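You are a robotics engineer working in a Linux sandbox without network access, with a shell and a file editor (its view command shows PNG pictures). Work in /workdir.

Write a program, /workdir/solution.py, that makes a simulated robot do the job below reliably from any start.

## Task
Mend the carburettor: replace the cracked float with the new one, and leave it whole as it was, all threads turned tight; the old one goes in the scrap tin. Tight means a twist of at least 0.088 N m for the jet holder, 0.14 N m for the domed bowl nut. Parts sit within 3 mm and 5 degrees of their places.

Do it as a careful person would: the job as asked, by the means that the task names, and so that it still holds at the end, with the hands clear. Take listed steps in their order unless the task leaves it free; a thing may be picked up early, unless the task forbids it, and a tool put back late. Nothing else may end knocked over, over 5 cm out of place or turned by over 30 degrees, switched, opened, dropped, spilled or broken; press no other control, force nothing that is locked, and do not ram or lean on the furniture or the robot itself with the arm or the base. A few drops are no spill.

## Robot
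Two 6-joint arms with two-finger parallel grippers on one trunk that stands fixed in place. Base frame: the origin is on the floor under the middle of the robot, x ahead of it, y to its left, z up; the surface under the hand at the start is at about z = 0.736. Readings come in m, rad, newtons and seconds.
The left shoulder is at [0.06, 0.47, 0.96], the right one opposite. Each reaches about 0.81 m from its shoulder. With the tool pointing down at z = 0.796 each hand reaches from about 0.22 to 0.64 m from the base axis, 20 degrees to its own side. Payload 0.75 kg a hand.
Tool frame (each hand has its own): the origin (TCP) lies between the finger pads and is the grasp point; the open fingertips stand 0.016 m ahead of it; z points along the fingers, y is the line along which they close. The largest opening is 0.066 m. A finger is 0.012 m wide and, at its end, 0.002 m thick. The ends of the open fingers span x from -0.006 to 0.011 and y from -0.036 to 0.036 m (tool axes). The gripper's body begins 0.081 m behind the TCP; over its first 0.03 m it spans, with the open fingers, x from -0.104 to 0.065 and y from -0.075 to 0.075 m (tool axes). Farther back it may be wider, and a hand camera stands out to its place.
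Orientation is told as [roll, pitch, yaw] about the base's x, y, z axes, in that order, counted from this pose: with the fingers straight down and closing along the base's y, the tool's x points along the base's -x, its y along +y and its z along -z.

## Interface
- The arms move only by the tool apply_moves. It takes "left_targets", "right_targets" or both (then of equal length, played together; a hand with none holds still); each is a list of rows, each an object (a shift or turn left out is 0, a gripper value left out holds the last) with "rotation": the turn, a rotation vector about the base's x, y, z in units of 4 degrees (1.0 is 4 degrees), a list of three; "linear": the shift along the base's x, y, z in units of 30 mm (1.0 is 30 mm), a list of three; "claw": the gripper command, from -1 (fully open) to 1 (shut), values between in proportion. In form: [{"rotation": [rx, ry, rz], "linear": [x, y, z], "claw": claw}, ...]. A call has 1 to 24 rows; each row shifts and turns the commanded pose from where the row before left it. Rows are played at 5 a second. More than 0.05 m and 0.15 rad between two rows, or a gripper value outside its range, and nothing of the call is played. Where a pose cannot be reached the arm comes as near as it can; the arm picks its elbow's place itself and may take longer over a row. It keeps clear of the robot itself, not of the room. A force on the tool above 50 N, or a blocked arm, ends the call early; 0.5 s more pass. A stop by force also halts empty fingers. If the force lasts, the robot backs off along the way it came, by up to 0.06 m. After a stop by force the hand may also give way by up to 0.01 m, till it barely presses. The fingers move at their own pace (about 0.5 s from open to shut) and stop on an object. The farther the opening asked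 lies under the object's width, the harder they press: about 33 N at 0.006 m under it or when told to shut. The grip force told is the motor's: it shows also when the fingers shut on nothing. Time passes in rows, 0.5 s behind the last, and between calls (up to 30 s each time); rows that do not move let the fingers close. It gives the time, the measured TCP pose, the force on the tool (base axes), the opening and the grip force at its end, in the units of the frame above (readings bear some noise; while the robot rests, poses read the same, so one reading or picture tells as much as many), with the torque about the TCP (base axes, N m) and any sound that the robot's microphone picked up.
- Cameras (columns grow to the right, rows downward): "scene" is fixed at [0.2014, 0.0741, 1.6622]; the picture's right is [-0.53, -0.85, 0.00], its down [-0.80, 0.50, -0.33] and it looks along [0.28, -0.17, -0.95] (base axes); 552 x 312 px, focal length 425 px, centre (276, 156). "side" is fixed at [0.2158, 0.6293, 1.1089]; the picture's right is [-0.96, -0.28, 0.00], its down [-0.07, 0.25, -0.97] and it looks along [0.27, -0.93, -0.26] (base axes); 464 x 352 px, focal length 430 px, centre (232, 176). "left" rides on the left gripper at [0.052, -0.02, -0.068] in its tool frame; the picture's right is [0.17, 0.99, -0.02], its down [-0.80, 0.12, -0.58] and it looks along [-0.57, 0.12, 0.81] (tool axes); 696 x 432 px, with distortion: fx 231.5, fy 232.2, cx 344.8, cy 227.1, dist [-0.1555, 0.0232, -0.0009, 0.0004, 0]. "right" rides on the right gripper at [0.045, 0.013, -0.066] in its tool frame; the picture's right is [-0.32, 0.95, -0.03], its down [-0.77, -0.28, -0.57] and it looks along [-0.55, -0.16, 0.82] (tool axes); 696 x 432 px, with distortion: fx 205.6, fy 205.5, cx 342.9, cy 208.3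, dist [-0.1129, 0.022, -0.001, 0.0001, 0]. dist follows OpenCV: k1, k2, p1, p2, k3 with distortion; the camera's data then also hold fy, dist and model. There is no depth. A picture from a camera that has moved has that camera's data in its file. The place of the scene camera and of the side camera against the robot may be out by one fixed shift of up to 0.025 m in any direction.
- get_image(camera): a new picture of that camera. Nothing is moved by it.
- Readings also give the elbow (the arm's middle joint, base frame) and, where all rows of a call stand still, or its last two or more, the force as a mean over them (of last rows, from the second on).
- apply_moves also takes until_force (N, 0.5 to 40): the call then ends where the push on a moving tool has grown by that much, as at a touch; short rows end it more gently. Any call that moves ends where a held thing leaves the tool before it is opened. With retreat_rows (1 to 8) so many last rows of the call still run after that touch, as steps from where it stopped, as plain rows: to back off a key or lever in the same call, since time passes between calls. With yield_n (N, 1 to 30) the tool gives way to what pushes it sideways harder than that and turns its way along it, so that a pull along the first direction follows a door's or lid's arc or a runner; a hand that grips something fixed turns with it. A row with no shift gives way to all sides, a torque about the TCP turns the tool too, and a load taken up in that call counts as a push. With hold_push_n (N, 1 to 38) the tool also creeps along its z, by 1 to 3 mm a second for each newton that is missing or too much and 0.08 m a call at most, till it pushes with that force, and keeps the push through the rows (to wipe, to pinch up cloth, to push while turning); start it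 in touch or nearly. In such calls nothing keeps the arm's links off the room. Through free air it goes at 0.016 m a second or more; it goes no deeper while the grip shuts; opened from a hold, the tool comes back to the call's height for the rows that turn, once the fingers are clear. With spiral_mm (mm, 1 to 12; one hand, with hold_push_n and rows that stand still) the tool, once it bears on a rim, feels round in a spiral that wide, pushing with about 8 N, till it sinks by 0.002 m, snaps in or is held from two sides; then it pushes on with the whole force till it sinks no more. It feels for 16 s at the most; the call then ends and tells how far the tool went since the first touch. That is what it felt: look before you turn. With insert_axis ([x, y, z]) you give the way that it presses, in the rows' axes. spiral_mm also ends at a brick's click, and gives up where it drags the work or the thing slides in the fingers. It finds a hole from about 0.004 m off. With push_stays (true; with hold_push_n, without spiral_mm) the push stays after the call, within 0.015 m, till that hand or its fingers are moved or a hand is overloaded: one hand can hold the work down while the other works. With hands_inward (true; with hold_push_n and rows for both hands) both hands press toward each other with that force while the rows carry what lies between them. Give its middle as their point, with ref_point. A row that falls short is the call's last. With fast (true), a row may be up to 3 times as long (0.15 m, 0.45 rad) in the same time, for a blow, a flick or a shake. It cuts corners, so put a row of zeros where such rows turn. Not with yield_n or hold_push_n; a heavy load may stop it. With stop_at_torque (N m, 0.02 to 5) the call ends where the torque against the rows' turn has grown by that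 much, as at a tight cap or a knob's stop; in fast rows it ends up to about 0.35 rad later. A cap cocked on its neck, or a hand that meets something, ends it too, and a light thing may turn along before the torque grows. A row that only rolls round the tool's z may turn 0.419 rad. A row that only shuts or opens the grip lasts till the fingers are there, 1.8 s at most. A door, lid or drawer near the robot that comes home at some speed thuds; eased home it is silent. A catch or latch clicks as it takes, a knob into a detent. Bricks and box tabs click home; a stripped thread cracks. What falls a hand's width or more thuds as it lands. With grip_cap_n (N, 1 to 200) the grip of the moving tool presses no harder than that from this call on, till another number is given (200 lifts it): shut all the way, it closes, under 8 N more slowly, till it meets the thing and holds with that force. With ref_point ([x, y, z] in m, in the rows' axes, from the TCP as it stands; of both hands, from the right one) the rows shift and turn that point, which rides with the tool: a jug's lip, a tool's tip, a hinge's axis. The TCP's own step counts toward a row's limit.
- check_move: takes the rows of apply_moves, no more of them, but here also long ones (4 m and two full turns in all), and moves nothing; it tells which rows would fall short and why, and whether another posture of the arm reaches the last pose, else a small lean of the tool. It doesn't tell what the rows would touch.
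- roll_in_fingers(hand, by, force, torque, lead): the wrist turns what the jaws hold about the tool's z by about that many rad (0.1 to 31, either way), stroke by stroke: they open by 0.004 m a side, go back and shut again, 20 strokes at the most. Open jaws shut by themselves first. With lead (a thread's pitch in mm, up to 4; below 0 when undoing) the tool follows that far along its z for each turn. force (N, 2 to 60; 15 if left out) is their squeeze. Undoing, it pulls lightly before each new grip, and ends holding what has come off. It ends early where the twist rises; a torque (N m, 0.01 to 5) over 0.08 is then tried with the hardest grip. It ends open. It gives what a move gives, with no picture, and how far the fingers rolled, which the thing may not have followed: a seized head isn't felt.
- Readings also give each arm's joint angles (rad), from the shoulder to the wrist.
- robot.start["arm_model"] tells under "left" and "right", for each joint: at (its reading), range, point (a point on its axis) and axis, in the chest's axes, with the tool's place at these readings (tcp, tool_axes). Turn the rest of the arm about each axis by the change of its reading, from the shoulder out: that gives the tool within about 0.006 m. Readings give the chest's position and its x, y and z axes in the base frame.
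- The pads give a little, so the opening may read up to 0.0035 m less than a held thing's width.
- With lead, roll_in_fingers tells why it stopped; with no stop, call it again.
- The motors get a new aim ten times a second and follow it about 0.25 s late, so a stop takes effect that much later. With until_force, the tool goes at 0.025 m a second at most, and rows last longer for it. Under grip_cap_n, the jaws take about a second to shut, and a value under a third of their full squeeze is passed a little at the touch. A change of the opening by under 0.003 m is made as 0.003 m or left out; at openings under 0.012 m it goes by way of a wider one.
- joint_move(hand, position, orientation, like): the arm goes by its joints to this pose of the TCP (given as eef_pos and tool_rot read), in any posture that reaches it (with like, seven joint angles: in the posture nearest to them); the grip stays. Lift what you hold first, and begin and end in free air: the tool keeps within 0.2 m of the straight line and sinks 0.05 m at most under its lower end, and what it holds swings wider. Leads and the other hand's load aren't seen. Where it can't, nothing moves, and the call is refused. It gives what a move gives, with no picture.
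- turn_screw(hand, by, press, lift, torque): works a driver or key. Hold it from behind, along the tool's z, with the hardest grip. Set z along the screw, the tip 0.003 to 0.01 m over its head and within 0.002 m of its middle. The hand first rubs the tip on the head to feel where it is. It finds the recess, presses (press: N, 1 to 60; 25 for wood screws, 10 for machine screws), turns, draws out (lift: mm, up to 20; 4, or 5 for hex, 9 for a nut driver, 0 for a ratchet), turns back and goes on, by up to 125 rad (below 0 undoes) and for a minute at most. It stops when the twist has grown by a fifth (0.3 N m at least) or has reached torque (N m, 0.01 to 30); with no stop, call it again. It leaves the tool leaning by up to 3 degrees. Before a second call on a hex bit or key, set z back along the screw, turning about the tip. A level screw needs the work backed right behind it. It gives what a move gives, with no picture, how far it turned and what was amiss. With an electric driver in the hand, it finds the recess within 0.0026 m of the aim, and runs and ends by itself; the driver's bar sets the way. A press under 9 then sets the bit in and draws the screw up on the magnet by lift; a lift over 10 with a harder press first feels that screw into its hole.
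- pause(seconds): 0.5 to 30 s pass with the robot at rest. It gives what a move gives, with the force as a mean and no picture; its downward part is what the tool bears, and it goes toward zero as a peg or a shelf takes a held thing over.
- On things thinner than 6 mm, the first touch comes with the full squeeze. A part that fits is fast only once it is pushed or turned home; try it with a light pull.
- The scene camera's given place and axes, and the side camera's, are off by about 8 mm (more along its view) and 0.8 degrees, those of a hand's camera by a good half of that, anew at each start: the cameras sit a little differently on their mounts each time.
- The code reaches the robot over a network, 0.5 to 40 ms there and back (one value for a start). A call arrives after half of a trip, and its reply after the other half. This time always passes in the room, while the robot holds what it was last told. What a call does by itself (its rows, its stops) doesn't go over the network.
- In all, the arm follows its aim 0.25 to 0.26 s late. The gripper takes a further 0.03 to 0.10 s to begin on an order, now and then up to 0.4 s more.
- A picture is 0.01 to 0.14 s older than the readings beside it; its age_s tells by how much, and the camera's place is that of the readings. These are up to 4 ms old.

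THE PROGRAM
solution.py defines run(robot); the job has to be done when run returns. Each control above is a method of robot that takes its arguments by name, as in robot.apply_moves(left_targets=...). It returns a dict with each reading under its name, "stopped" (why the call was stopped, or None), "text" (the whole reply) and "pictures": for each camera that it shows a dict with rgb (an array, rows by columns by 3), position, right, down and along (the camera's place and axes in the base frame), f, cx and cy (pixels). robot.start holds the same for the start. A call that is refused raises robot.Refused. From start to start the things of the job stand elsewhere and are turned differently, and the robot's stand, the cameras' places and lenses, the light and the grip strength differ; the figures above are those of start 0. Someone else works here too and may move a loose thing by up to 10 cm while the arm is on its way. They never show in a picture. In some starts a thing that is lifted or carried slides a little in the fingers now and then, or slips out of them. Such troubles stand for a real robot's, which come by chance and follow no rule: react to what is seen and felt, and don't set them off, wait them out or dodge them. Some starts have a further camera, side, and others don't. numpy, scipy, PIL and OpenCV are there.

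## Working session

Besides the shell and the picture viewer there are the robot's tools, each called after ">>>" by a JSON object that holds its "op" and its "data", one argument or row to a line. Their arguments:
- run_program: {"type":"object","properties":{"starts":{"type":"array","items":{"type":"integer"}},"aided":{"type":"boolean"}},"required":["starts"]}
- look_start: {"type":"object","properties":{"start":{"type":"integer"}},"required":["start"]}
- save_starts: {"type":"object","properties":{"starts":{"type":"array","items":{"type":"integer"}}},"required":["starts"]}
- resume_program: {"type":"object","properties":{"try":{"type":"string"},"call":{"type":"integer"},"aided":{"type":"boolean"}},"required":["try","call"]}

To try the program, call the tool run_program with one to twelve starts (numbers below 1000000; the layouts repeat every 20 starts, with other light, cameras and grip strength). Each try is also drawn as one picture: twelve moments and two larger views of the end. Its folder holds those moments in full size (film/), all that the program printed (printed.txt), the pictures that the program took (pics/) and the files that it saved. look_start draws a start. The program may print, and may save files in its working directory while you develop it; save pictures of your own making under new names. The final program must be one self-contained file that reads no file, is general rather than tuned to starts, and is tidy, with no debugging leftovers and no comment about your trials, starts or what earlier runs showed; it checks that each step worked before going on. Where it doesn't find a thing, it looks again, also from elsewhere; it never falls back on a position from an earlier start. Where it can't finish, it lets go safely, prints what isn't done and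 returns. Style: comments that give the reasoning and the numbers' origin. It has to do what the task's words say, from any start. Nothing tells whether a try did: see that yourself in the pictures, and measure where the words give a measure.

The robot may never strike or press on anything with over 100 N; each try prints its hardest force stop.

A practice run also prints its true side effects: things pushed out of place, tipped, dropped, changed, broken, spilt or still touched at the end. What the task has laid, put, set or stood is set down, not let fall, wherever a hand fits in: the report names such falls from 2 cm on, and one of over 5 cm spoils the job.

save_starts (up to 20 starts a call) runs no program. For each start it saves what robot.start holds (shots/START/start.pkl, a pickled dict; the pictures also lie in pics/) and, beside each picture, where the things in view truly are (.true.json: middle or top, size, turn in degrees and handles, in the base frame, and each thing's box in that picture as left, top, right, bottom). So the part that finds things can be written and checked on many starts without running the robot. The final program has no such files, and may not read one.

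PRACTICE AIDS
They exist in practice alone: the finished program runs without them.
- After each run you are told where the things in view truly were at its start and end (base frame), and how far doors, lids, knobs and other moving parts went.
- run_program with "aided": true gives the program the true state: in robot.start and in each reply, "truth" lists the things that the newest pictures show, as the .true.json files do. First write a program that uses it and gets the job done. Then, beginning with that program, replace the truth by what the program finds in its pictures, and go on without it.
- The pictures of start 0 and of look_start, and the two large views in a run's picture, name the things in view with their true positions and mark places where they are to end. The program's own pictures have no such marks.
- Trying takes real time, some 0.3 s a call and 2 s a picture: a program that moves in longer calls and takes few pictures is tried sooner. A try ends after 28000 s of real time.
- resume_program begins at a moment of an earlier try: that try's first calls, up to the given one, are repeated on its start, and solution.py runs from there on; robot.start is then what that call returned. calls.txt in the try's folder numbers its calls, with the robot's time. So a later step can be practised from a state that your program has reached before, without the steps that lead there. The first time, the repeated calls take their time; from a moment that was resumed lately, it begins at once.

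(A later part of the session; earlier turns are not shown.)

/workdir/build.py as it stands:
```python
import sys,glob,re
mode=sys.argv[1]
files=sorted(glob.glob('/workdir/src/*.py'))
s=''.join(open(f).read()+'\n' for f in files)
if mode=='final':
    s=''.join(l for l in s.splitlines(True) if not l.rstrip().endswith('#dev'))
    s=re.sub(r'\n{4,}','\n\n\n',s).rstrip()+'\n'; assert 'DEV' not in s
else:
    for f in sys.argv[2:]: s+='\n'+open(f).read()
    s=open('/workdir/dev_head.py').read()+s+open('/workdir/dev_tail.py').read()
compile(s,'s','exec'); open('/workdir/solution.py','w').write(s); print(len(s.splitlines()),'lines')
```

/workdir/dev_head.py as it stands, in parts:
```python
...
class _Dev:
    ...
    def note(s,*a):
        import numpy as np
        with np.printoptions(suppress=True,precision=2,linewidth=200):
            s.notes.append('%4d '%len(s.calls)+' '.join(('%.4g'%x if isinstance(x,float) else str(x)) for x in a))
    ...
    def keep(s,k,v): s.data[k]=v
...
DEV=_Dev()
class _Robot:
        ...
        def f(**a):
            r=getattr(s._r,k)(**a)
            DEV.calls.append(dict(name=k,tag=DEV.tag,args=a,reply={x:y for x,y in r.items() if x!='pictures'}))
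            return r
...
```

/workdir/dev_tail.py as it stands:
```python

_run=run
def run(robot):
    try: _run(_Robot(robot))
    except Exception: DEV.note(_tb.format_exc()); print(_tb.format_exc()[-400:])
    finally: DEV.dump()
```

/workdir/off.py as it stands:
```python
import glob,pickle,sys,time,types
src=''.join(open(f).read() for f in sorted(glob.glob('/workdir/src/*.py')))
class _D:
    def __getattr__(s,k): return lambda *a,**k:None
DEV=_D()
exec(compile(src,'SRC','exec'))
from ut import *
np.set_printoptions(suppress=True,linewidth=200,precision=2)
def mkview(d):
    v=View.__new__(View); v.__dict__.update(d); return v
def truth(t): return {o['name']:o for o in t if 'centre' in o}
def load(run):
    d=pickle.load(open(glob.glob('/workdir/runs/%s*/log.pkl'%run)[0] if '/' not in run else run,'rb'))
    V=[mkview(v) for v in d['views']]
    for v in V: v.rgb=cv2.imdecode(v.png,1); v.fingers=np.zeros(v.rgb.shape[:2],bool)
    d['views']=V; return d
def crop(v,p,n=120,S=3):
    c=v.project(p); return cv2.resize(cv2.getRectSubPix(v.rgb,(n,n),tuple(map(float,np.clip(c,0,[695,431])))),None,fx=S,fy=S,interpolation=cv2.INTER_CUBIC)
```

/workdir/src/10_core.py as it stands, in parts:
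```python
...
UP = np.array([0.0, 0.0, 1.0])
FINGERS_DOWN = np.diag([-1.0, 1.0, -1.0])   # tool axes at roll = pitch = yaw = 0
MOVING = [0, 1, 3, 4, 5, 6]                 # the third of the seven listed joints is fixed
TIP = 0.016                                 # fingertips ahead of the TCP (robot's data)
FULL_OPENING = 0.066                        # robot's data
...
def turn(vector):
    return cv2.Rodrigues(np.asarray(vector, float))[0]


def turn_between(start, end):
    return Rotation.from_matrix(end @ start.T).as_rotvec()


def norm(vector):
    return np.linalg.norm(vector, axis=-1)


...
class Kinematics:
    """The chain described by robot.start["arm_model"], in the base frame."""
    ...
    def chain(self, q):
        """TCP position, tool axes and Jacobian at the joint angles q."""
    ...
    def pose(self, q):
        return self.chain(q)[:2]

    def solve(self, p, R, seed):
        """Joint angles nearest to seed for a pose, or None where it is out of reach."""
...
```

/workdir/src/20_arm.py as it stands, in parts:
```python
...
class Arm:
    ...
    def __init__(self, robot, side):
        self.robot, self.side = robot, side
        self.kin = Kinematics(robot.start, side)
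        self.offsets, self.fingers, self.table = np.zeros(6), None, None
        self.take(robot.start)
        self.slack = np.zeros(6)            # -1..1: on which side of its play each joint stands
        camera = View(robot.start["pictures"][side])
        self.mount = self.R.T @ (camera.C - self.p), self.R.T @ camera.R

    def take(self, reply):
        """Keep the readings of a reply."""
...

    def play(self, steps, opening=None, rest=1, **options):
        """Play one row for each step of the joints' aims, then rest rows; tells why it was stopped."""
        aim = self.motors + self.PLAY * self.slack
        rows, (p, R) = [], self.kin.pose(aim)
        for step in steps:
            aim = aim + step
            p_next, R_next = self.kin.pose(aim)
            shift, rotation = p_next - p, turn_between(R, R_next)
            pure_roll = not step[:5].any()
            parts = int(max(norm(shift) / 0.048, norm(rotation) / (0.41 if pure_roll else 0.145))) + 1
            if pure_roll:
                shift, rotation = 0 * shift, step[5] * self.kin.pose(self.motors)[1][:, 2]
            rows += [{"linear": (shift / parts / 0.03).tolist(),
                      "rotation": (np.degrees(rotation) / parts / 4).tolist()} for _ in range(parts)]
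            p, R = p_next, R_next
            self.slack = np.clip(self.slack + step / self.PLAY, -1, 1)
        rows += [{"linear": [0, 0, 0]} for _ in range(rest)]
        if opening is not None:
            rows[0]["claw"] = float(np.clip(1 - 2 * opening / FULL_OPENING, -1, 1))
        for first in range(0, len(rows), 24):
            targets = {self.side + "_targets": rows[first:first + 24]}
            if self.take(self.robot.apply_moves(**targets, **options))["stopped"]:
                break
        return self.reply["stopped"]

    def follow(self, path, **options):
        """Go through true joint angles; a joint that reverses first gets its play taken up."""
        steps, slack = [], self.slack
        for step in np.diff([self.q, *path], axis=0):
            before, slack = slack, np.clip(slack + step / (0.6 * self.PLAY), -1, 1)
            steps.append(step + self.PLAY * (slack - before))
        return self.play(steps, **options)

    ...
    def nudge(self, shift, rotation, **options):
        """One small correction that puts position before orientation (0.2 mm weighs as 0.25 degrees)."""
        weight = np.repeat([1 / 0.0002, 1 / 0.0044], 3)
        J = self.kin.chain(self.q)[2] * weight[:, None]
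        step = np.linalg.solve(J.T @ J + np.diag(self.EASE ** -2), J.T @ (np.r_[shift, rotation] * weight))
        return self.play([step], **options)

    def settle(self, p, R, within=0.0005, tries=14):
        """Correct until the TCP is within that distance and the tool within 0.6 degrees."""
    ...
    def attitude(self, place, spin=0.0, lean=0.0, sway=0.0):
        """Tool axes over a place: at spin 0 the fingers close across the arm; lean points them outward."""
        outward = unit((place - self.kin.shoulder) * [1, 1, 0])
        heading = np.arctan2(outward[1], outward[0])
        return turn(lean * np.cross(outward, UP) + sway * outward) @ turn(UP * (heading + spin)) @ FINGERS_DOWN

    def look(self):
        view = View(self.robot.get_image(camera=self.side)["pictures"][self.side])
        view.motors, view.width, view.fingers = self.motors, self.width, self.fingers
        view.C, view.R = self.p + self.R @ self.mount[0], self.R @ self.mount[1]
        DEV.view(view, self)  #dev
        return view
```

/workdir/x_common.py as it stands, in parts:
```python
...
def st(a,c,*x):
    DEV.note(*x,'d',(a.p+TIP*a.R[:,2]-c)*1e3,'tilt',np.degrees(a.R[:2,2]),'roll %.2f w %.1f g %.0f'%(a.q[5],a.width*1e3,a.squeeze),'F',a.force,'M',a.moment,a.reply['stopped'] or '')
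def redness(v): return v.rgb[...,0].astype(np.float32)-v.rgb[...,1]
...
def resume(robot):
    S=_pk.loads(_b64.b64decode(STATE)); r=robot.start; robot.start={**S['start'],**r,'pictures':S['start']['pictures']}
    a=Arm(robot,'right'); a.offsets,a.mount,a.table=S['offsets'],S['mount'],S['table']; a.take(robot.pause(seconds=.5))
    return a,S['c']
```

View /tmp/a.png

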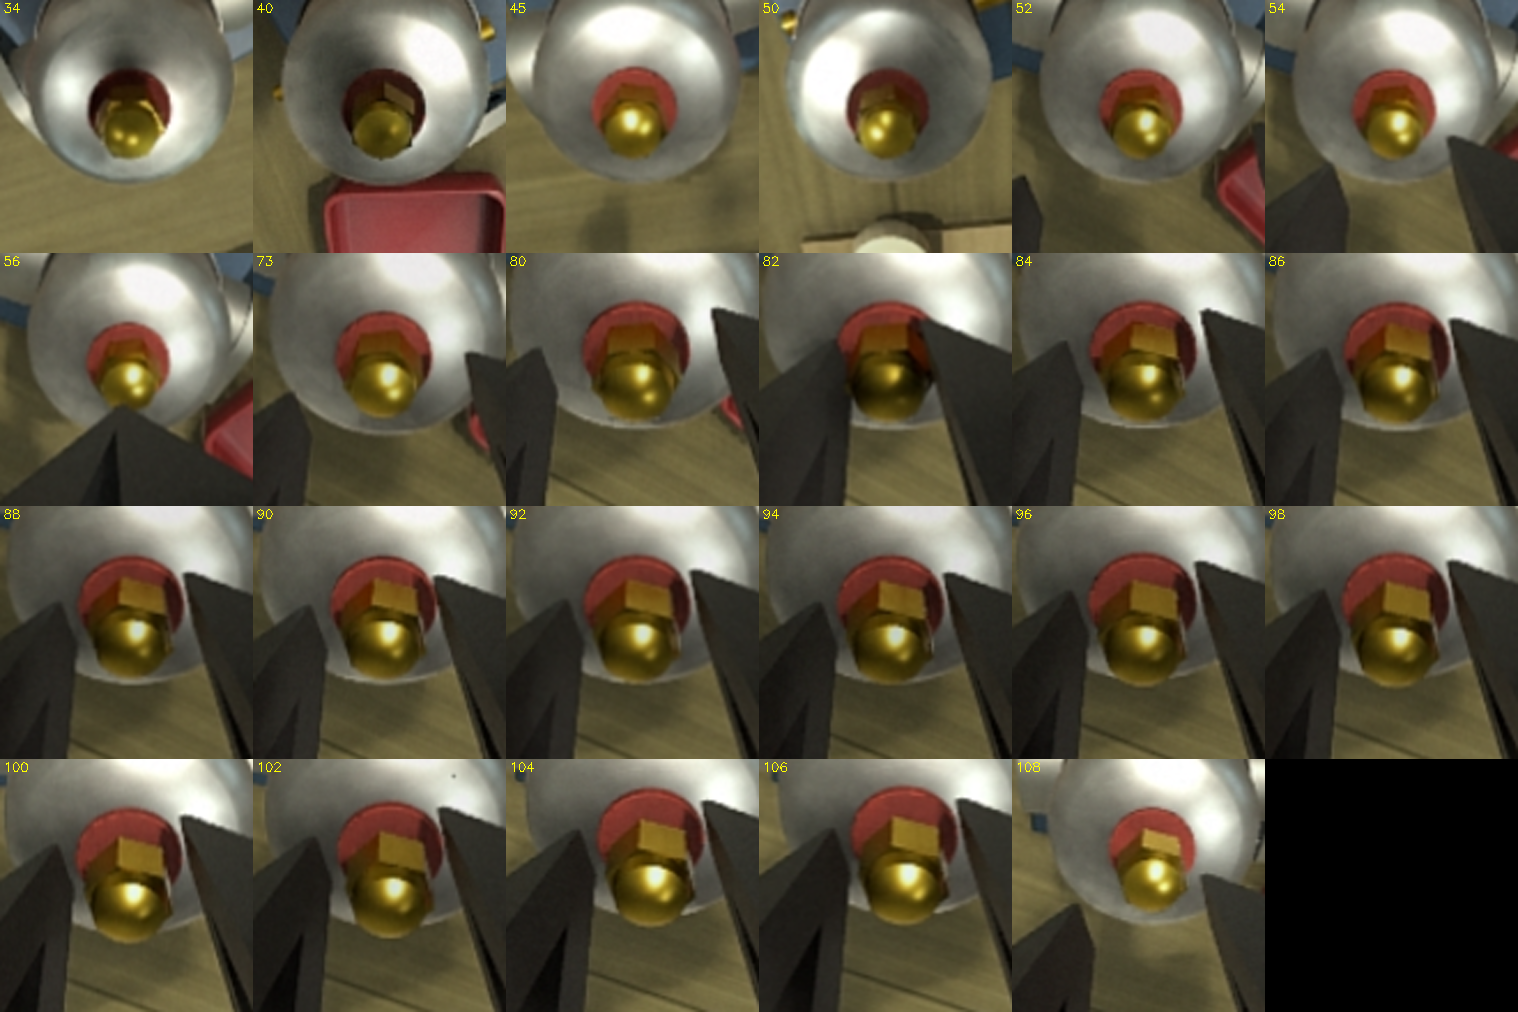

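```bash
cd /workdir && python3 - <<'EOF'
s=open('build.py').read()
s=s.replace("    for f in sys.argv[2:]: s+='\\n'+open(f).read()\n",'''    for f in sys.argv[2:]:
        if f.endswith('.py'): s+='\\n'+open(f).read(); continue
        import pickle,base64,numpy as np
        run,key=(f.split(':')+['state'])[:2]
        d=pickle.load(open(glob.glob('/workdir/runs/%s*/log.pkl'%run)[0],'rb'))['data']; S=dict(d[key]); st=dict(d.get('start0',d['start']))
        st['pictures']={k:{**p,'rgb':np.zeros((2,2,3),np.uint8)} for k,p in st['pictures'].items()}; S['start']=st
        s+='\\nSTATE=%r\\n'%base64.b64encode(pickle.dumps(S))
''')
open('build.py','w').write(s)
s=open('x_common.py').read()
s=s.replace("    return a,S['c']","    DEV.keep('start0',S['start']); DEV.keep('state',S)\n    return a,S['c']")
s+='''
def tr(a,*names):
    T={o['name']:o for o in DEV.calls[-1]['reply'].get('truth',[]) if 'centre' in o}
    DEV.note('   truth',[(n,T[n]['centre'],T[n]['yaw'],T[n].get('tilt')) for n in T if any(x in n for x in names)])
def roll(a,angle,**o): return a.play([np.r_[np.zeros(5),angle]],**o)
'''
open('x_common.py','w').write(s)
EOF
cat > x1.py <<'EOF'
def run(robot):
    a,c=resume(robot); R=a.attitude(c)
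    a.play([],opening=.026,rest=2); roll(a,2.6+.42-a.q[5]); R=turn(UP*turn_between(R,a.R)[2])@R; R=turn(np.cross(a.R[:,2],-UP))@a.R
    up=0
    for i in range(18):
        ang=5.236 if i<5 else 2.094
        p=c+UP*(.003+up+TIP); st(a,c,'settled',a.settle(p,R,.0006))
        a.play([],opening=0,rest=3,grip_cap_n=30 if i==0 else 10); st(a,c,'gripped')
        roll(a,-ang); up+=ang/6.283*.00096; st(a,c,'rolled',up/.00096); a.look(); tr(a,'nut','body')
        if i>=4:
            a.play([],opening=.022,rest=2); a.play([],opening=0,rest=8,grip_cap_n=1.5); st(a,c,'light')
            z=a.p[2]
            while a.p[2]<z+.014:
                a.nudge(UP*.003+.5*(p-a.p)*[1,1,0],np.zeros(3)); st(a,c,'pull')
            a.look(); tr(a,'nut','body')
            if a.width>.011: break
        a.play([],opening=.026,rest=2); roll(a,ang)
EOF
python3 build.py dev x_common.py x1.py 009; sed -n 78,84p runs/009*/calls.txt | cut -c1-150
```

```text
605 lines
78 107.3 s apply_moves
79 108.2 s apply_moves
80 108.2 s get_image
81 110.2 s apply_moves
82 110.2 s get_image
83 132.3 s roll_in_fingers
84 132.4 s get_image
```

>>> {"op": "resume_program", "data": {
  "try": "009_start35",
  "call": 80,
  "aided": true
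}}

```text
start 35: the program ran to its end; ended at 126 s after 18 calls; force stops 0; side effects: carb nut is still touched; picture: runs/010_start35/film.png
truly, at the start (base frame, m): carburettor body middle [0.371, -0.155, 0.813], turned -82.0 degrees; float middle [0.346, -0.294, 0.759], turned 3.0 degrees; float bowl middle [0.371, -0.155, 0.849], turned -82.0 degrees; red fibre washer middle [0.371, -0.155, 0.874], turned -82.0 degrees; domed bowl nut middle [0.371, -0.155, 0.883], turned -82.0 degrees; scrap tin top [0.4, -0.022, 0.747], turned -106.0 degrees; scrap tin middle [0.4, -0.022, 0.755], turned -106.0 degrees; carburettor parts board middle [0.371, -0.391, 0.751], turned -94.0 degrees
truly, at the end (base frame, m): carburettor body middle [0.371, -0.155, 0.813], turned -82.0 degrees; float middle [0.346, -0.294, 0.759], turned 3.0 degrees; float bowl middle [0.371, -0.155, 0.849], turned -82.0 degrees; red fibre washer middle [0.371, -0.155, 0.874], turned -82.0 degrees; domed bowl nut middle [0.371, -0.155, 0.883], turned -82.0 degrees; scrap tin top [0.4, -0.022, 0.747], turned -106.0 degrees; scrap tin middle [0.4, -0.022, 0.755], turned -106.0 degrees; carburettor parts board middle [0.371, -0.391, 0.751], turned -94.0 degrees; carburettor leaflet middle [0.708, -0.121, 0.876], turned -95.0 degrees
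*options))["stopped"]:
                 ~~~~~~~~~~~~~~~~~~~~~~^^^^^^^^^^^^^^^^^^^^^^
  File "solution.py", line 23, in f
    r=getattr(s._r,k)(**a)
           ~~~~~~~~~~~~^^
Refused: row 1 steps farther than a row can; nothing moved
```

```bash
cd /workdir && cat runs/010*/notes.txt | head -4; cat > t_b.py <<'EOF'
from off import *
d=load(sys.argv[1]); S=d['data']['start']; K=Kinematics(S,'right')
p=np.array(S['right_eef_pos']); R=FINGERS_DOWN.copy()
for i,k in enumerate(d['calls']):
    if k['name']!='apply_moves' or 'right_targets' not in k['args']: continue
    for r in k['args']['right_targets']:
        p=p+np.array(r['linear'])*.03; R=turn(np.radians(np.array(r.get('rotation',[0,0,0]))*4))@R
    m=np.array(k['reply']['right_joint angles'])[MOVING]; q=K.solve(p,R,m)
    print(i,len(k['args']['right_targets']),((q-m)*1e3).round(),((p-k['reply']['right_eef_pos'])*1e3).round(1))
EOF
python3 t_b.py 009 | awk 'NR%2==1'
```

```text
  16 settled 13 d [-0.06 -0.03  3.31] tilt [-0.24 -0.41] roll 3.02 w 26.1 g 0 F [ 2.4  1.9 -1.8] M [-0.08  0.07  0.03] 
  17 gripped d [-0.06  0.02  3.4 ] tilt [-0.19 -0.24] roll 3.01 w 13.8 g 33 F [ 3.2  1.2 -0.3] M [-0.15  0.02  0.01] 
  17 Traceback (most recent call last):
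  File "solution.py", line 603, in run
1 8 [  6. -19.   9.  -3. -15.   5.] [-0.2  0.4  2.9]
5 9 [  9.  -6.  11.   5. -19.   6.] [-1.6  2.3 -1.3]
9 13 [  2.   6.  -8.  -4. -10.   2.] [ 3.   2.4 -0.7]
13 12 [  5.  -0.   1.  -5. -22.   6.] [ 1.5  3.3 -1. ]
17 12 [ -1.   8.  -2.  -3. -10.  12.] [ 1.7  1.  -2.9]
21 13 [ -0.   4. -11.   5.  -7.  -4.] [1.6 3.8 2.3]
25 24 [  1. -34.  16.  -8. -28.   1.] [ 2.5  0.2 10.4]
27 2 [  1. -28.  10.  -6. -27.   6.] [2.5 1.9 9.8]
29 2 [  2. -32.  15.  -3. -35.   3.] [1.9 2.8 9.8]
31 2 [  3. -26.   9.  -4. -25.   2.] [2.1 2.5 9.9]
34 13 [  7.  -7.  -7.  -8. -11.  11.] [1.8 4.3 6. ]
36 2 [  5.  -8.   6.  -5. -17.   6.] [0.8 1.6 2.2]
38 3 [  2.  -9.   2.  -3. -15.   0.] [2.  1.8 3.9]
41 2 [ -1.  -5.  -2.   6. -16.   7.] [2.9 3.1 3.4]
43 3 [ -1.  -5.  -2.   7. -13.   5.] [1.7 2.5 3.5]
46 2 [ -0.  -9.  10.   9. -31.   1.] [1.8 3.4 1.7]
48 3 [  1. -10.  13.   3. -35.  -0.] [1.9 2.5 1. ]
52 4 [  0.   4. -11.  -2.  -6.  -3.] [3.5 2.4 1.5]
56 3 [  0.   4.  -9.  -2. -10.  -3.] [3.3 2.6 0.8]
58 2 [  2.  10.  -5.  -5. -11.   9.] [ 2.4  1.7 -2.8]
60 2 [-0.  0. -8. -1. -4.  5.] [2.5 1.6 2.2]
62 2 [  1.  -9. -12.  -0.  -8.   6.] [4.  3.9 7.3]
64 2 [  2. -17. -10.  -2. -10.   6.] [ 3.9  4.6 10.6]
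66 2 [  3. -23.  -4.  -1. -10.   7.] [ 2.1  3.7 11.5]
68 2 [  4. -21.  -3.  -0. -10.   9.] [ 1.3  4.  10.2]
70 2 [  2. -23.  -0.   1. -11.   2.] [1.7 2.6 9.9]
73 5 [-1.  9. -6.  1. -7. -3.] [ 2.   1.7 -2.6]
75 2 [  2.  11. -10.  -1.  -8.   3.] [ 2.7  3.2 -1.9]
77 2 [  4.  11. -13.  -3.  -9.   7.] [ 2.5  4.1 -1.8]
80 3 [  1.  10.  -9.  -1. -11.   7.] [ 2.6  3.5 -1.7]
```

```bash
cd /workdir && cat > t_b.py <<'EOF'
from off import *
d=load(sys.argv[1]); S=d['data']['start']; K=Kinematics(S,'right'); print(S['right_tool_rot'])
p=np.array(S['right_eef_pos']); R=Rotation.from_euler('xyz',S['right_tool_rot']).as_matrix()@FINGERS_DOWN
for i,k in enumerate(d['calls']):
    if k['name']!='apply_moves' or 'right_targets' not in k['args']: continue
    for r in k['args']['right_targets']:
        p=p+np.array(r['linear'])*.03; R=turn(np.radians(np.array(r.get('rotation',[0,0,0]))*4))@R
    m=np.array(k['reply']['right_joint angles'])[MOVING]; q=K.solve(p,R,m); J=K.chain(m)[2]
    print(i,((q-m)*1e3).round(),(-J.T@np.r_[k['reply']['right_contact_force'],k['reply']['right_moment']]).round(2))
EOF
python3 t_b.py 009 | awk 'NR%3==1'
```

```text
[0.0, 0.013, 0.003]
5 [ 4.  1.  4. 11. -7. -3.] [0.31 0.1  1.47 0.11 1.04 0.04]
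11 [  9. -13. -10. -11.   4.   7.] [-0.08  0.02  1.59  0.01  1.01  0.06]
17 [ -5.  13. -12.   9.   3.  -1.] [ 0.34  0.64  0.38  0.12 -0.06  0.02]
23 [ -4.   7. -18.  19.  -1. -13.] [ 0.77 -0.73 -1.95  0.05 -1.25 -0.02]
27 [  6. -33.  17. -18. -37.  11.] [ 0.04 -0.52  0.5   0.03  0.64  0.  ]
30 [  8. -38.  27. -16. -46.   9.] [-0.14 -0.38  1.08 -0.03  0.89 -0.01]
34 [ 11.  -1. -18. -17.   3.  14.] [ 0.31 -0.21 -0.4   0.1  -0.27 -0.  ]
37 [  5.  -3.  -8. -11.  -1.   4.] [-0.01  0.66  1.42 -0.03  0.61 -0.03]
41 [ -6.   1. -11.  16.  -4.  -4.] [ 0.   -0.58 -1.17  0.07 -0.53  0.02]
45 [ -4. -13.  15.  16. -37.  -4.] [-0.09 -0.46 -1.15 -0.03 -0.54  0.02]
48 [ -4. -15.  22.  14. -47. -11.] [ 0.28  0.2  -0.12  0.13 -0.31 -0.04]
54 [  0.  13. -22.  -0.   7.  -6.] [ 0.14 -0.96 -1.6   0.07 -0.67 -0.03]
58 [  2.  18. -18.  -5.   7.   6.] [-0.11  0.06 -0.03 -0.08  0.04 -0.02]
61 [ -0.   4. -22.   0.  11.   2.] [-0.43 -0.22 -0.69 -0.14 -0.28  0.03]
64 [  2.  -9. -23.  -1.   8.   3.] [ 0.1  -1.09 -0.77  0.1   0.    0.02]
67 [  3. -12. -19.  -0.  10.   5.] [ 0.07 -0.23  1.46  0.03  1.08  0.01]
70 [  2. -15. -13.   1.   6.  -1.] [ 0.21  0.12  1.61  0.03  1.03 -0.  ]
74 [  0.  21. -21.  -0.  14.  -5.] [-0.26  0.63  0.47 -0.1  -0.05  0.  ]
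77 [  4.  19. -26.  -3.   9.   4.] [-0.15 -0.31 -1.7  -0.   -0.95 -0.01]
106 [  -6.  -13.  -16.   -4.  -16. -219.] [ 0.02 -1.16 -0.61  0.09  0.18  0.01]
```

```bash
cd /workdir && python3 - <<'EOF'
import pickle,numpy as np
A=[]
for i in range(20):
    d=pickle.load(open('/workdir/shots/%d/start.pkl'%i,'rb')); A.append(d['right_tool_rot']+d['left_tool_rot']+d['right_eef_pos']+d['left_eef_pos'])
A=np.array(A); np.set_printoptions(suppress=True,precision=3,linewidth=200); print(A.mean(0),A.std(0),A.min(0),A.max(0),sep='\n')
EOF
python3 - <<'EOF'
s=open('/workdir/src/20_arm.py').read()
a=s.index('    def play(self'); b=s.index('    def follow(self')
s=s[:a]+'''    def play(self, steps, opening=None, rest=1, **options):
        """Play rows for each step of the joints' aims, then rest rows; tells why it was stopped."""
        rows, (p, R) = [], self.kin.pose(self.aim)
        for step in steps:
            self.aim = self.aim + step
            self.slack = np.clip(self.slack + step / self.PLAY, -1, 1)
            p_next, R_next = self.kin.pose(self.aim)
            shift, rotation = p_next - p, turn_between(R, R_next)
            parts = int(max(norm(shift) / 0.048, norm(rotation) / (0.3 if "fast" in options else 0.145))) + 1
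            rows += [{"linear": (shift / parts / 0.03).tolist(),
                      "rotation": (np.degrees(rotation) / parts / 4).tolist()} for _ in range(parts)]
            p, R = p_next, R_next
        rows += [{"linear": [0, 0, 0]} for _ in range(rest)]
        if opening is not None:
            rows[0]["claw"] = float(np.clip(1 - 2 * opening / FULL_OPENING, -1, 1))
        for first in range(0, len(rows), 24):
            targets = {self.side + "_targets": rows[first:first + 24]}
            if self.take(self.robot.apply_moves(**targets, **options))["stopped"]:
                self.aim = self.motors + self.PLAY * self.slack
                break
        return self.reply["stopped"]

    def roll(self, angle, **options):
        """Turn the last joint alone; seen from above, a positive angle is clockwise and tightens."""
        return self.play(3 * [np.r_[np.zeros(5), angle / 3]], **options)

'''+s[b:]
s=s.replace("        self.slack = np.zeros(6) ","        self.aim = self.kin.solve(self.p, FINGERS_DOWN, self.q)\n        self.slack = np.zeros(6) ")
open('/workdir/src/20_arm.py','w').write(s)
s=open('/workdir/x_common.py').read()
s=s.replace("a.take(robot.pause(seconds=.5))","a.take(robot.pause(seconds=.5)); a.aim=S.get('aim',a.motors+[0,0,-.005,0,-.005,0]); a.slack=S.get('slack',a.slack)")
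s=s.replace("'F',a.force,","'lag',((a.aim-a.motors)*1e3).round(),'F',a.force,")
open('/workdir/x_common.py','w').write(s)
s=open('/workdir/x1.py').read()
s=s.replace("roll(a,ang)","a.roll(ang,fast=True)").replace("roll(a,","a.roll(").replace("2.6+.42","2.6+.42-.1")
open('/workdir/x1.py','w').write(s)
EOF
python3 build.py dev x_common.py x1.py 009
```

```text
[-0.009  0.009  0.001  0.011  0.008 -0.001  0.334 -0.187  1.056  0.32   0.139  1.042]
[0.003 0.002 0.001 0.003 0.001 0.001 0.038 0.101 0.024 0.034 0.09  0.025]
[-0.014  0.005  0.     0.004  0.006 -0.002  0.263 -0.375  1.018  0.269 -0.006  1.004]
[-0.002  0.012  0.002  0.016  0.01   0.     0.42   0.011  1.093  0.374  0.421  1.088]
607 lines
```

>>> {"op": "resume_program", "data": {
  "try": "009_start35",
  "call": 80,
  "aided": true
}}

```text
start 35: the program ran to its end; ended at 418 s after 235 calls; force stops 0; side effects: carb nut is still touched; picture: runs/011_start35/film.png
truly, at the start (base frame, m): carburettor body middle [0.371, -0.155, 0.813], turned -82.0 degrees; float middle [0.346, -0.294, 0.759], turned 3.0 degrees; float bowl middle [0.371, -0.155, 0.849], turned -82.0 degrees; red fibre washer middle [0.371, -0.155, 0.874], turned -82.0 degrees; domed bowl nut middle [0.371, -0.155, 0.883], turned -82.0 degrees; scrap tin top [0.4, -0.022, 0.747], turned -106.0 degrees; scrap tin middle [0.4, -0.022, 0.755], turned -106.0 degrees; carburettor parts board middle [0.371, -0.391, 0.751], turned -94.0 degrees
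truly, at the end (base frame, m): carburettor body middle [0.371, -0.155, 0.813], turned -82.0 degrees; float middle [0.346, -0.294, 0.759], turned 3.0 degrees; float bowl middle [0.371, -0.156, 0.849], turned -82.0 degrees; red fibre washer middle [0.371, -0.156, 0.874], turned -82.0 degrees; domed bowl nut middle [0.371, -0.155, 0.902], turned -150.0 degrees; scrap tin top [0.4, -0.022, 0.747], turned -106.0 degrees; scrap tin middle [0.4, -0.022, 0.755], turned -106.0 degrees; carburettor parts board middle [0.371, -0.391, 0.751], turned -94.0 degrees; carburettor leaflet middle [0.708, -0.121, 0.876], turned -95.0 degrees
```

```bash
cd /workdir; cut -c1-200 runs/011*/notes.txt | sed 's/carburettor //g; s/  */ /g' | head -90
```

```text
 17 settled -1 d [-1.78 -1.17 0.11] tilt [-0.56 -0.51] roll 2.92 w 26.1 g 0 lag [ -0. -33. 9. -2. -22. -2.] F [-0.9 -1.5 -2.8] M [ 0.1 -0.06 -0.02] 
 18 gripped d [-1.25 -1.48 0.22] tilt [-0.46 -0.57] roll 2.92 w 13.2 g 33 lag [ -0. -33. 10. 0. -22. -2.] F [2.9 0.9 1.1] M [-0.09 0.23 0.08] 
 20 rolled 0.8334 d [-2.18 -0.12 0.86] tilt [-0.47 -0.02] roll -2.31 w 12.6 g 33 lag [ -1. -29. 5. -6. -16. -13.] F [-1.5 -0.6 0.2] M [ 0.17 -0.04 -0.02] 
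 21 truth [('body', [0.371, -0.155, 0.813], -82.0, 0), ('domed bowl nut', [0.371, -0.155, 0.884], -153.0, 0)]
 27 settled 4 d [0.2 0.43 4.01] tilt [-0.03 -0.24] roll 2.92 w 25.5 g 0 lag [ -3. -33. 10. 4. -22. -7.] F [-1.5 -1.3 -1.1] M [ 0.07 -0.12 0.03] 
 28 gripped d [0.67 1.22 3.88] tilt [-0.01 0.09] roll 2.92 w 12.9 g 10 lag [ -2. -33. 10. -1. -17. -6.] F [-1. -0.6 0.6] M [ 0.12 -0.05 -0.02] 
 30 rolled 1.667 d [ 0.42 -0.11 4.45] tilt [-0.06 0.39] roll -2.32 w 12.9 g 9 lag [ 2. -27. 2. -4. -13. -3.] F [ 0.7 1.5 -0.8] M [-0.1 0.04 -0.04] 
 31 truth [('body', [0.371, -0.155, 0.813], -82.0, 0), ('domed bowl nut', [0.371, -0.155, 0.885], 148.0, 0)]
 38 settled 5 d [ 0.54 -0.05 4.8 ] tilt [0.23 0.15] roll 2.92 w 26.1 g 0 lag [ -1. -21. 18. 2. -23. -2.] F [2.1 1.9 0.7] M [-0.07 0.11 -0.03] 
 39 gripped d [-0.3 -0.33 4.08] tilt [0.13 0.21] roll 2.92 w 12.9 g 10 lag [ -1. -20. 13. -1. -20. -1.] F [0.4 0.3 0. ] M [ 0.12 -0.06 0. ] 
 41 rolled 2.5 d [-0.48 -0.17 4.36] tilt [0.37 0.72] roll -2.31 w 12.9 g 9 lag [ -0. -14. 4. -4. -9. -1.] F [-0.5 0.6 -0.6] M [ 0.11 -0.1 -0.03] 
 42 truth [('body', [0.371, -0.155, 0.813], -82.0, 0), ('domed bowl nut', [0.371, -0.155, 0.885], 87.0, 0)]
 51 settled 7 d [-0.05 -0.12 5.29] tilt [0.28 0.23] roll 2.91 w 26.1 g 0 lag [ -1. -5. 1. 2. -13. -3.] F [-2.9 -3.2 -0.2] M [ 0.06 -0.08 0.01] 
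 52 gripped d [-0.2 -0.17 5.29] tilt [0.06 0.1 ] roll 2.91 w 12.9 g 10 lag [ -1. -7. 5. 0. -19. -2.] F [-4.4 -4. 0.3] M [ 0.06 -0.12 0. ] 
 54 rolled 3.333 d [-0.38 0.14 5.46] tilt [-0.19 0.22] roll -2.32 w 12.9 g 9 lag [ 0. -8. 8. -4. -22. -4.] F [-4. -4.1 6.3] M [-0.04 -0.08 -0.01] 
 55 truth [('body', [0.371, -0.155, 0.813], -82.0, 0), ('domed bowl nut', [0.371, -0.155, 0.886], 28.0, 0)]
 71 settled -1 d [-0.7 0.05 4.91] tilt [-0.04 -0.16] roll 2.92 w 26.1 g 0 lag [ -4. -17. 14. 4. -18. -14.] F [-1. 0.1 0. ] M [ 0.01 -0.05 0.02] 
 72 gripped d [-0.52 -0.15 5.4 ] tilt [-0.1 -0.14] roll 2.91 w 12.9 g 9 lag [ -3. -16. 15. 3. -20. -5.] F [-0.9 -0.9 0.2] M [ 0.11 -0.12 -0.02] 
 74 rolled 4.167 d [-0.66 -0.11 5.55] tilt [-0.07 0.38] roll -2.32 w 12.9 g 10 lag [ -1. -12. 8. -3. -11. -7.] F [-1.8 -2. 0. ] M [ 0.11 -0.09 -0.04] 
 75 truth [('body', [0.371, -0.155, 0.813], -82.0, 0), ('domed bowl nut', [0.371, -0.155, 0.887], -32.0, 0)]
 77 light d [-0.86 -0.11 5.55] tilt [-0.07 0.38] roll -2.32 w 13.2 g 4 lag [ -1. -11. 7. -3. -11. -5.] F [-1.3 0.3 0.7] M [0.03 0. 0.01] 
 78 pull d [-1.32 0.14 6.54] tilt [-0.36 0.28] roll -2.32 w 13.2 g 3 lag [ -2. -15. 6. -6. -11. -6.] F [-0.7 -1.2 -1.2] M [ 0.1 -0.12 -0.04] 
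 79 pull d [-1.45 0.02 7.23] tilt [-0.48 0.23] roll -2.32 w 13.2 g 4 lag [ -2. -18. 2. -7. -6. -7.] F [-0.6 1.2 -3.8] M [ 0.12 -0.18 -0.01] 
 80 pull d [-1.78 0.06 9.32] tilt [-0.71 0.12] roll -2.32 w 13.2 g 3 lag [ -3. -20. 2. -8. -8. -7.] F [-3.3 -0.1 -4.6] M [ 0.09 -0.13 -0.03] 
 81 pull d [-2. -0. 10.92] tilt [-0.89 -0.05] roll -2.33 w 13.2 g 3 lag [ -5. -22. 1. -8. -9. -7.] F [-2.9 -0.7 -4. ] M [ 0.11 -0.11 -0.02] 
 82 pull d [-2.01 0.06 12.32] tilt [-1. -0.15] roll -2.32 w 13.2 g 3 lag [ -6. -25. -1. -8. -8. -9.] F [-3.2 0.4 -4.3] M [ 0.12 -0.11 -0.06] 
 83 pull d [-0.22 -0.18 16.11] tilt [-1.11 -0.16] roll -2.33 w 9.6 g 2 lag [ -3. -14. -6. 0. 2. -2.] F [-0.5 -0.3 0.6] M [ 0.1 -0.04 -0.02] stopped in row 2 (right hand): the held thing left 
 84 pull d [-0.22 -0.18 16.11] tilt [-1.11 -0.16] roll -2.33 w 9.6 g 2 lag [ -3. -17. -12. 0. 11. -2.] F [ 0.1 -0.8 0. ] M [ 0.05 -0.13 0. ] 
 85 pull d [-1.5 -0.36 17.8 ] tilt [-1.52 -0.37] roll -2.33 w 0.0 g 26 lag [ -3. -14. -6. 0. 2. -1.] F [-1.7 -0.4 -1.7] M [ 0.06 -0.07 -0.02] stopped in row 2 (right hand): the held thing left
 86 pull d [-1.8 -0.56 17.8 ] tilt [-1.52 -0.37] roll -2.33 w 0.0 g 25 lag [ -3. -15. -15. 0. 12. -2.] F [-1.4 -0.2 -2.3] M [ 0.07 -0.13 -0.03] 
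 87 pull d [-1.83 -1.03 19.9 ] tilt [-1.7 -0.53] roll -2.33 w 0.0 g 26 lag [ -3. -16. -16. 0. 10. -3.] F [-2.6 -2.1 -2.8] M [ 0.07 -0.09 -0.03] 
 88 truth [('body', [0.371, -0.155, 0.813], -82.0, 0), ('domed bowl nut', [0.371, -0.155, 0.887], -32.0, 0)]
 97 settled 7 d [0.2 0.21 7.18] tilt [-0.01 0.08] roll 2.92 w 26.1 g 0 lag [-1. -4. 1. -5. -4. 4.] F [-0.3 0.2 1.6] M [-0.01 0.07 0.01] 
 98 gripped d [-0.12 0.22 5.38] tilt [-0.02 0.09] roll 2.92 w 12.9 g 9 lag [-1. -6. -3. -5. 1. 4.] F [0.7 0.6 3.1] M [-0.06 0.04 0.02] 
 99 rolled 4.5 d [-0.42 -0.04 5.43] tilt [ 0.21 -0.19] roll 0.84 w 12.9 g 10 lag [-4. -6. -3. 1. -1. -9.] F [-0.8 -1.6 3.5] M [ 0.08 -0.17 -0.06] 
 100 truth [('body', [0.371, -0.155, 0.813], -82.0, 0), ('domed bowl nut', [0.371, -0.155, 0.887], 87.0, 0)]
 102 light d [-1.04 -0.07 5.33] tilt [ 0.09 -0.3 ] roll 0.84 w 13.2 g 4 lag [-5. -6. -3. 1. -3. -8.] F [0.8 1.6 0.7] M [-0.02 0. 0.01] 
 103 pull d [-1.27 -0.05 5.64] tilt [-0.1 -0.52] roll 0.84 w 13.2 g 4 lag [ -7. -11. -4. 1. -2. -9.] F [-2.3 -0.2 -4.2] M [ 0.08 -0.14 0.02] 
 104 pull d [-2.15 -0.09 7.01] tilt [-0.44 -0.55] roll 0.83 w 13.2 g 3 lag [ -7. -13. -7. -3. -2. -9.] F [-1.9 0. -3.5] M [ 0.14 -0.17 -0.02] 
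 105 pull d [-2.61 -0.05 9.1 ] tilt [-0.73 -0.66] roll 0.83 w 13.2 g 3 lag [ -9. -15. -8. -5. -5. -7.] F [-2. 1. -3.] M [ 0.15 -0.08 -0.04] 
 106 pull d [-2.3 0.13 10.7 ] tilt [-0.79 -0.72] roll 0.83 w 13.2 g 3 lag [-10. -17. -10. -5. -3. -6.] F [-3.5 -1.2 -4.3] M [ 0.13 -0.07 -0.04] 
 107 pull d [-1.02 -0. 13.48] tilt [-0.91 -0.73] roll 0.83 w 12.6 g 1 lag [ -9. -19. -7. -7. -6. -5.] F [-3.8 -1. -1.1] M [ 0.12 -0.07 -0.02] 
 108 pull d [-0.46 0.07 14.8 ] tilt [-0.79 -0.85] roll 0.83 w 11.4 g 3 lag [-11. -22. -9. -4. -1. -8.] F [-2.3 0.6 -1.1] M [ 0.2 -0.07 -0.04] 
 109 pull d [ 0.56 -0.08 17.41] tilt [-0.8 -0.98] roll 0.83 w 6.6 g 3 lag [ -3. -14. -6. -3. 2. -2.] F [-1.2 3.6 1.1] M [-0.02 -0.01 0.01] stopped in row 2 (right hand): the held thing left t
 110 pull d [ 0.47 -0.08 17.51] tilt [-0.8 -0.97] roll 0.83 w 6.3 g 3 lag [ -3. -18. -11. -3. 11. -2.] F [0.4 0.2 1.5] M [ 0.05 -0.14 -0.04] 
 111 pull d [ 0.14 -0.32 17.71] tilt [-0.92 -1.08] roll 0.83 w 6.0 g 2 lag [ -2. -22. -14. -3. 17. -1.] F [2.9 2.8 0.8] M [ 0.11 -0.18 -0.01] 
 112 pull d [-1.39 -1.8 20.42] tilt [-1.57 -1.57] roll 0.82 w 0.0 g 9 lag [ -1. -25. -10. -5. 3. -0.] F [-1. -0.2 -1.8] M [ 0.1 -0.04 -0.02] 
 113 truth [('body', [0.371, -0.155, 0.813], -82.0, 0), ('domed bowl nut', [0.371, -0.155, 0.887], 88.0, 0)]
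 129 settled -1 d [-0.15 -0.05 5.88] tilt [-0.19 -0.08] roll 2.91 w 26.1 g 0 lag [ -6. -30. 2. 4. 3. -2.] F [ 3. 3.5 -0.9] M [ 0.02 -0.05 0.05] 
 130 gripped d [-1.1 -1.52 4.6 ] tilt [-0.35 -0.31] roll 2.92 w 12.9 g 9 lag [ -6. -29. -4. 5. 3. -7.] F [3. 2.6 0.4] M [ 0.1 -0.02 0.05] 
 131 rolled 4.833 d [ 0.93 -0.23 5.05] tilt [-0.06 0.34] roll 0.83 w 12.9 g 9 lag [ -2. -29. -3. -0. 12. -7.] F [ 5.7 5.7 -1. ] M [ 0.05 -0.13 -0.02] 
 132 truth [('body', [0.371, -0.155, 0.813], -82.0, 0), ('domed bowl nut', [0.371, -0.155, 0.888], -153.0, 0)]
 134 light d [-0.72 -0.21 5.05] tilt [-0.31 0.11] roll 0.82 w 13.2 g 4 lag [ -5. -29. -2. -1. 5. -2.] F [5.3 5.4 0.1] M [ 0.01 -0.01 0.02] 
 135 pull d [-0.72 -0.31 5.05] tilt [-0.31 0.11] roll 0.82 w 13.2 g 3 lag [ -5. -32. -9. -1. 15. -2.] F [ 3.5 3.9 -0.3] M [ 0.14 -0.14 -0.04] 
 136 pull d [-2.11 -0.16 6.33] tilt [-0.72 0.02] roll 0.82 w 13.2 g 3 lag [ -6. -34. -11. -5. 13. 0.] F [ 2. 3.2 -1.6] M [ 0.12 -0.16 0. ] 
 137 pull d [-2.65 -0.19 6.92] tilt [-0.89 -0.03] roll 0.82 w 13.2 g 3 lag [ -7. -36. -17. -6. 18. -0.] F [1.5 5.1 0.2] M [ 0.11 -0.15 -0.02] 
 138 pull d [-3.2 -0.35 9.31] tilt [-1.18 -0.14] roll 0.82 w 13.2 g 3 lag [ -9. -36. -19. -9. 14. -1.] F [ 0.3 2.4 -5. ] M [ 0.1 -0.13 -0.04] 
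 139 pull d [-3.02 -0.23 11.71] tilt [-1.42 -0.36] roll 0.81 w 13.2 g 3 lag [-11. -39. -17. -9. 8. -1.] F [-1.1 2.1 -4.7] M [ 0.13 -0.13 -0.02] 
 140 pull d [ 1.65 -1.1 18.82] tilt [-0.88 -0.18] roll 0.81 w 0.0 g 26 lag [ -3. -14. -6. 2. 2. -2.] F [ 1.3 1.2 -1.7] M [ 0.03 -0.05 0. ] stopped in row 2 (right hand): the held thing left 
 141 pull d [ 1.71 -1.51 18.81] tilt [-1. -0.17] roll 0.81 w 0.0 g 25 lag [ 1. -18. -10. 0. 10. 2.] F [-0.4 -1.3 -0.5] M [ 0.06 -0.13 0.03] 
 142 pull d [-0.86 -2.16 19.03] tilt [-1.42 -0.66] roll 0.81 w 0.0 g 26 lag [ 0. -22. -14. 1. 7. 1.] F [-1.8 -1.9 -2.1] M [ 0.1 -0.06 -0.01] 
 143 pull d [-0.75 -0.77 22.22] tilt [-1.53 -0.67] roll 0.81 w 0.0 g 26 lag [ -0. -24. -11. -0. 3. 3.] F [-1.7 -1.9 -2. ] M [ 0.11 -0.05 0.02] 
 144 truth [('body', [0.371, -0.155, 0.813], -82.0, 0), ('domed bowl nut', [0.371, -0.155, 0.888], -152.0, 0)]
 158 settled 12 d [ 0.15 -0.51 7.7 ] tilt [ 0.14 -0.01] roll 2.92 w 26.1 g 0 lag [-3. -5. -6. 4. -6. -4.] F [-2. -2.8 1.7] M [-0.05 0.13 0. ] 
 159 gripped d [-0.16 -0.06 7.01] tilt [ 0.01 -0.2 ] roll 2.92 w 12.9 g 10 lag [ -5. -9. -3. 5. -10. -5.] F [-1.1 -2.5 1.1] M [0. 0.07 0.01] 
 160 rolled 5.167 d [0.02 0.1 6.99] tilt [0.05 0.04] roll 0.83 w 12.9 g 9 lag [-4. -8. -4. 2. -7. -7.] F [-2.1 -1.4 8.2] M [-0.19 0.19 -0.03] 
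 161 truth [('body', [0.371, -0.155, 0.813], -82.0, 0), ('domed bowl nut', [0.371, -0.155, 0.888], -33.0, 0)]
 163 light d [ 1.45 -0.29 6.99] tilt [0.21 0.08] roll 0.82 w 13.2 g 4 lag [-1. -8. -3. 4. -5. 1.] F [-2.5 -3.1 -0.5] M [ 0.07 -0.05 0. ] 
 164 pull d [ 1.35 -0.29 6.99] tilt [0.21 0.08] roll 0.82 w 13.2 g 4 lag [ -0. -12. -8. 4. 4. 2.] F [-0.7 -1.8 -2.6] M [ 0.12 -0.15 0.02] 
 165 pull d [ 0.5 -0.22 7.78] tilt [-0.02 0.03] roll 0.82 w 13.2 g 3 lag [ 1. -16. -10. 1. 8. 6.] F [2.2 1. 0.1] M [-0.03 -0.03 0.02] 
 166 pull d [ 0.33 -0.24 7.8 ] tilt [ 0.03 -0.08] roll 0.82 w 13.2 g 2 lag [ -0. -20. -14. 4. 16. 4.] F [ 1.5 0.6 -2.9] M [ 0.12 -0.17 0.02] 
 167 pull d [-0.74 -0.23 8.79] tilt [-0.33 -0.3 ] roll 0.82 w 13.2 g 2 lag [ -0. -25. -14. 2. 14. 6.] F [ 1.2 1.6 -4.3] M [ 0.13 -0.12 0.01] 
 168 pull d [-1.56 -0.27 10.09] tilt [-0.5 -0.4] roll 0.82 w 13.2 g 3 lag [ -2. -26. -18. 1. 16. 5.] F [-1.1 0.7 -5.1] M [ 0.12 -0.14 0.02] 
 169 pull d [-2.28 -0.26 12. ] tilt [-0.74 -0.68] roll 0.82 w 13.5 g 3 lag [ -4. -29. -18. 1. 12. 2.] F [-1.1 0.2 -3.8] M [ 0.09 -0.13 0.02] 
 170 pull d [-2.1 -0.1 14.78] tilt [-0.91 -0.74] roll 0.82 w 11.4 g 17 lag [ 0. -14. -6. -3. 2. -1.] F [-1.6 -1.3 -0.1] M [ 0.11 -0.1 0.03] stopped in row 2 (right hand): the held thing left
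 171 pull d [-2.19 -0.13 15.1 ] tilt [-0.91 -0.85] roll 0.83 w 11.7 g 3 lag [ -2. -16. -12. -2. 8. -6.] F [-0.2 -0.1 0. ] M [ 0.09 -0.15 0. ] 
 172 pull d [-1.34 -0.15 17.87] tilt [-1.14 -0.79] roll 0.82 w 6.9 g 5 lag [ -3. -14. -6. -3. 2. -2.] F [0. 0.2 3.3] M [ 0.01 -0.03 0.01] stopped in row 2 (right hand): the held thing left the 
 173 pull d [-1.45 -0.13 17.86] tilt [-1.13 -0.73] roll 0.82 w 6.6 g 4 lag [ -4. -16. -14. -4. 12. -3.] F [-0.4 0.8 0.8] M [ 0.06 -0.1 0. ] 
 174 pull d [-2.21 -1.22 18.96] tilt [-1.43 -0.95] roll 0.82 w 0.0 g 10 lag [ -3. -14. -6. -3. 2. -2.] F [0.5 0.1 1.2] M [-0.07 0.04 -0.01] stopped in row 2 (right hand): the held thing left the
 175 pull d [-2.32 -1.55 18.97] tilt [-1.5 -1.06] roll 0.82 w 0.0 g 9 lag [ -4. -16. -14. -2. 8. -3.] F [-2.4 -1.5 -1.1] M [ 0.07 -0.12 0.03] 
 176 pull d [-1.84 -1.5 20.87] tilt [-1.61 -1.17] roll 0.82 w 0.0 g 10 lag [ -3. -17. -15. -2. 7. -3.] F [-2.7 -2.2 -1. ] M [ 0.03 -0.09 -0.03] 
 177 pull d [-0.9 -1.01 24.47] tilt [-1.61 -1.17] roll 0.82 w 0.0 g 10 lag [ -3. -18. -13. -2. 4. -5.] F [-2. -1.5 -1.7] M [ 0.06 -0.11 0.01] 
 178 truth [('body', [0.371, -0.155, 0.813], -82.0, 0), ('domed bowl nut', [0.371, -0.155, 0.888], -31.0, 0)]
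 194 settled -1 d [-0.6 0.01 6.98] tilt [-0.01 0.09] roll 2.92 w 26.1 g 0 lag [-4. -7. -9. 1. 5. -3.] F [-1.2 -0.7 -0.2] M [ 0.02 0.04 -0.04] 
 195 gripped d [-0.68 -0.98 6.92] tilt [-0.03 -0.25] roll 2.92 w 12.9 g 9 lag [-4. -8. -9. 6. 1. -6.] F [-1.3 -1.8 0.8] M [0.02 0. 0.03] 
 196 rolled 5.5 d [0.77 0.02 7.3 ] tilt [0.23 0.09] roll 0.83 w 12.9 g 9 lag [ -3. -9. -6. 4. 5. -11.] F [ 1.3 -0.6 1.1] M [-0.13 0.01 0.01] 
 197 truth [('body', [0.371, -0.155, 0.813], -82.0, 0), ('domed bowl nut', [0.371, -0.155, 0.888], 87.0, 0)]
 199 light d [-0.32 0.1 7.37] tilt [-0.08 0.1 ] roll 0.82 w 13.2 g 0 lag [-3. -9. -6. 0. 1. -1.] F [-0.1 -0.8 1.5] M [-0.07 0.14 -0.01] 
 200 pull d [-0.32 0. 7.37] tilt [-0.07 0.1 ] roll 0.82 w 13.2 g 1 lag [ -3. -12. -12. 0. 10. -4.] F [-0.7 -2.3 -0.5] M [ 0.12 -0.09 0. ] 
 201 pull d [-0.74 0.01 8.98] tilt [-0.31 -0.18] roll 0.82 w 13.5 g 2 lag [ -4. -16. -10. 1. 7. -4.] F [-2.5 -2. -3.2] M [ 0.12 -0.1 -0.01] 
```

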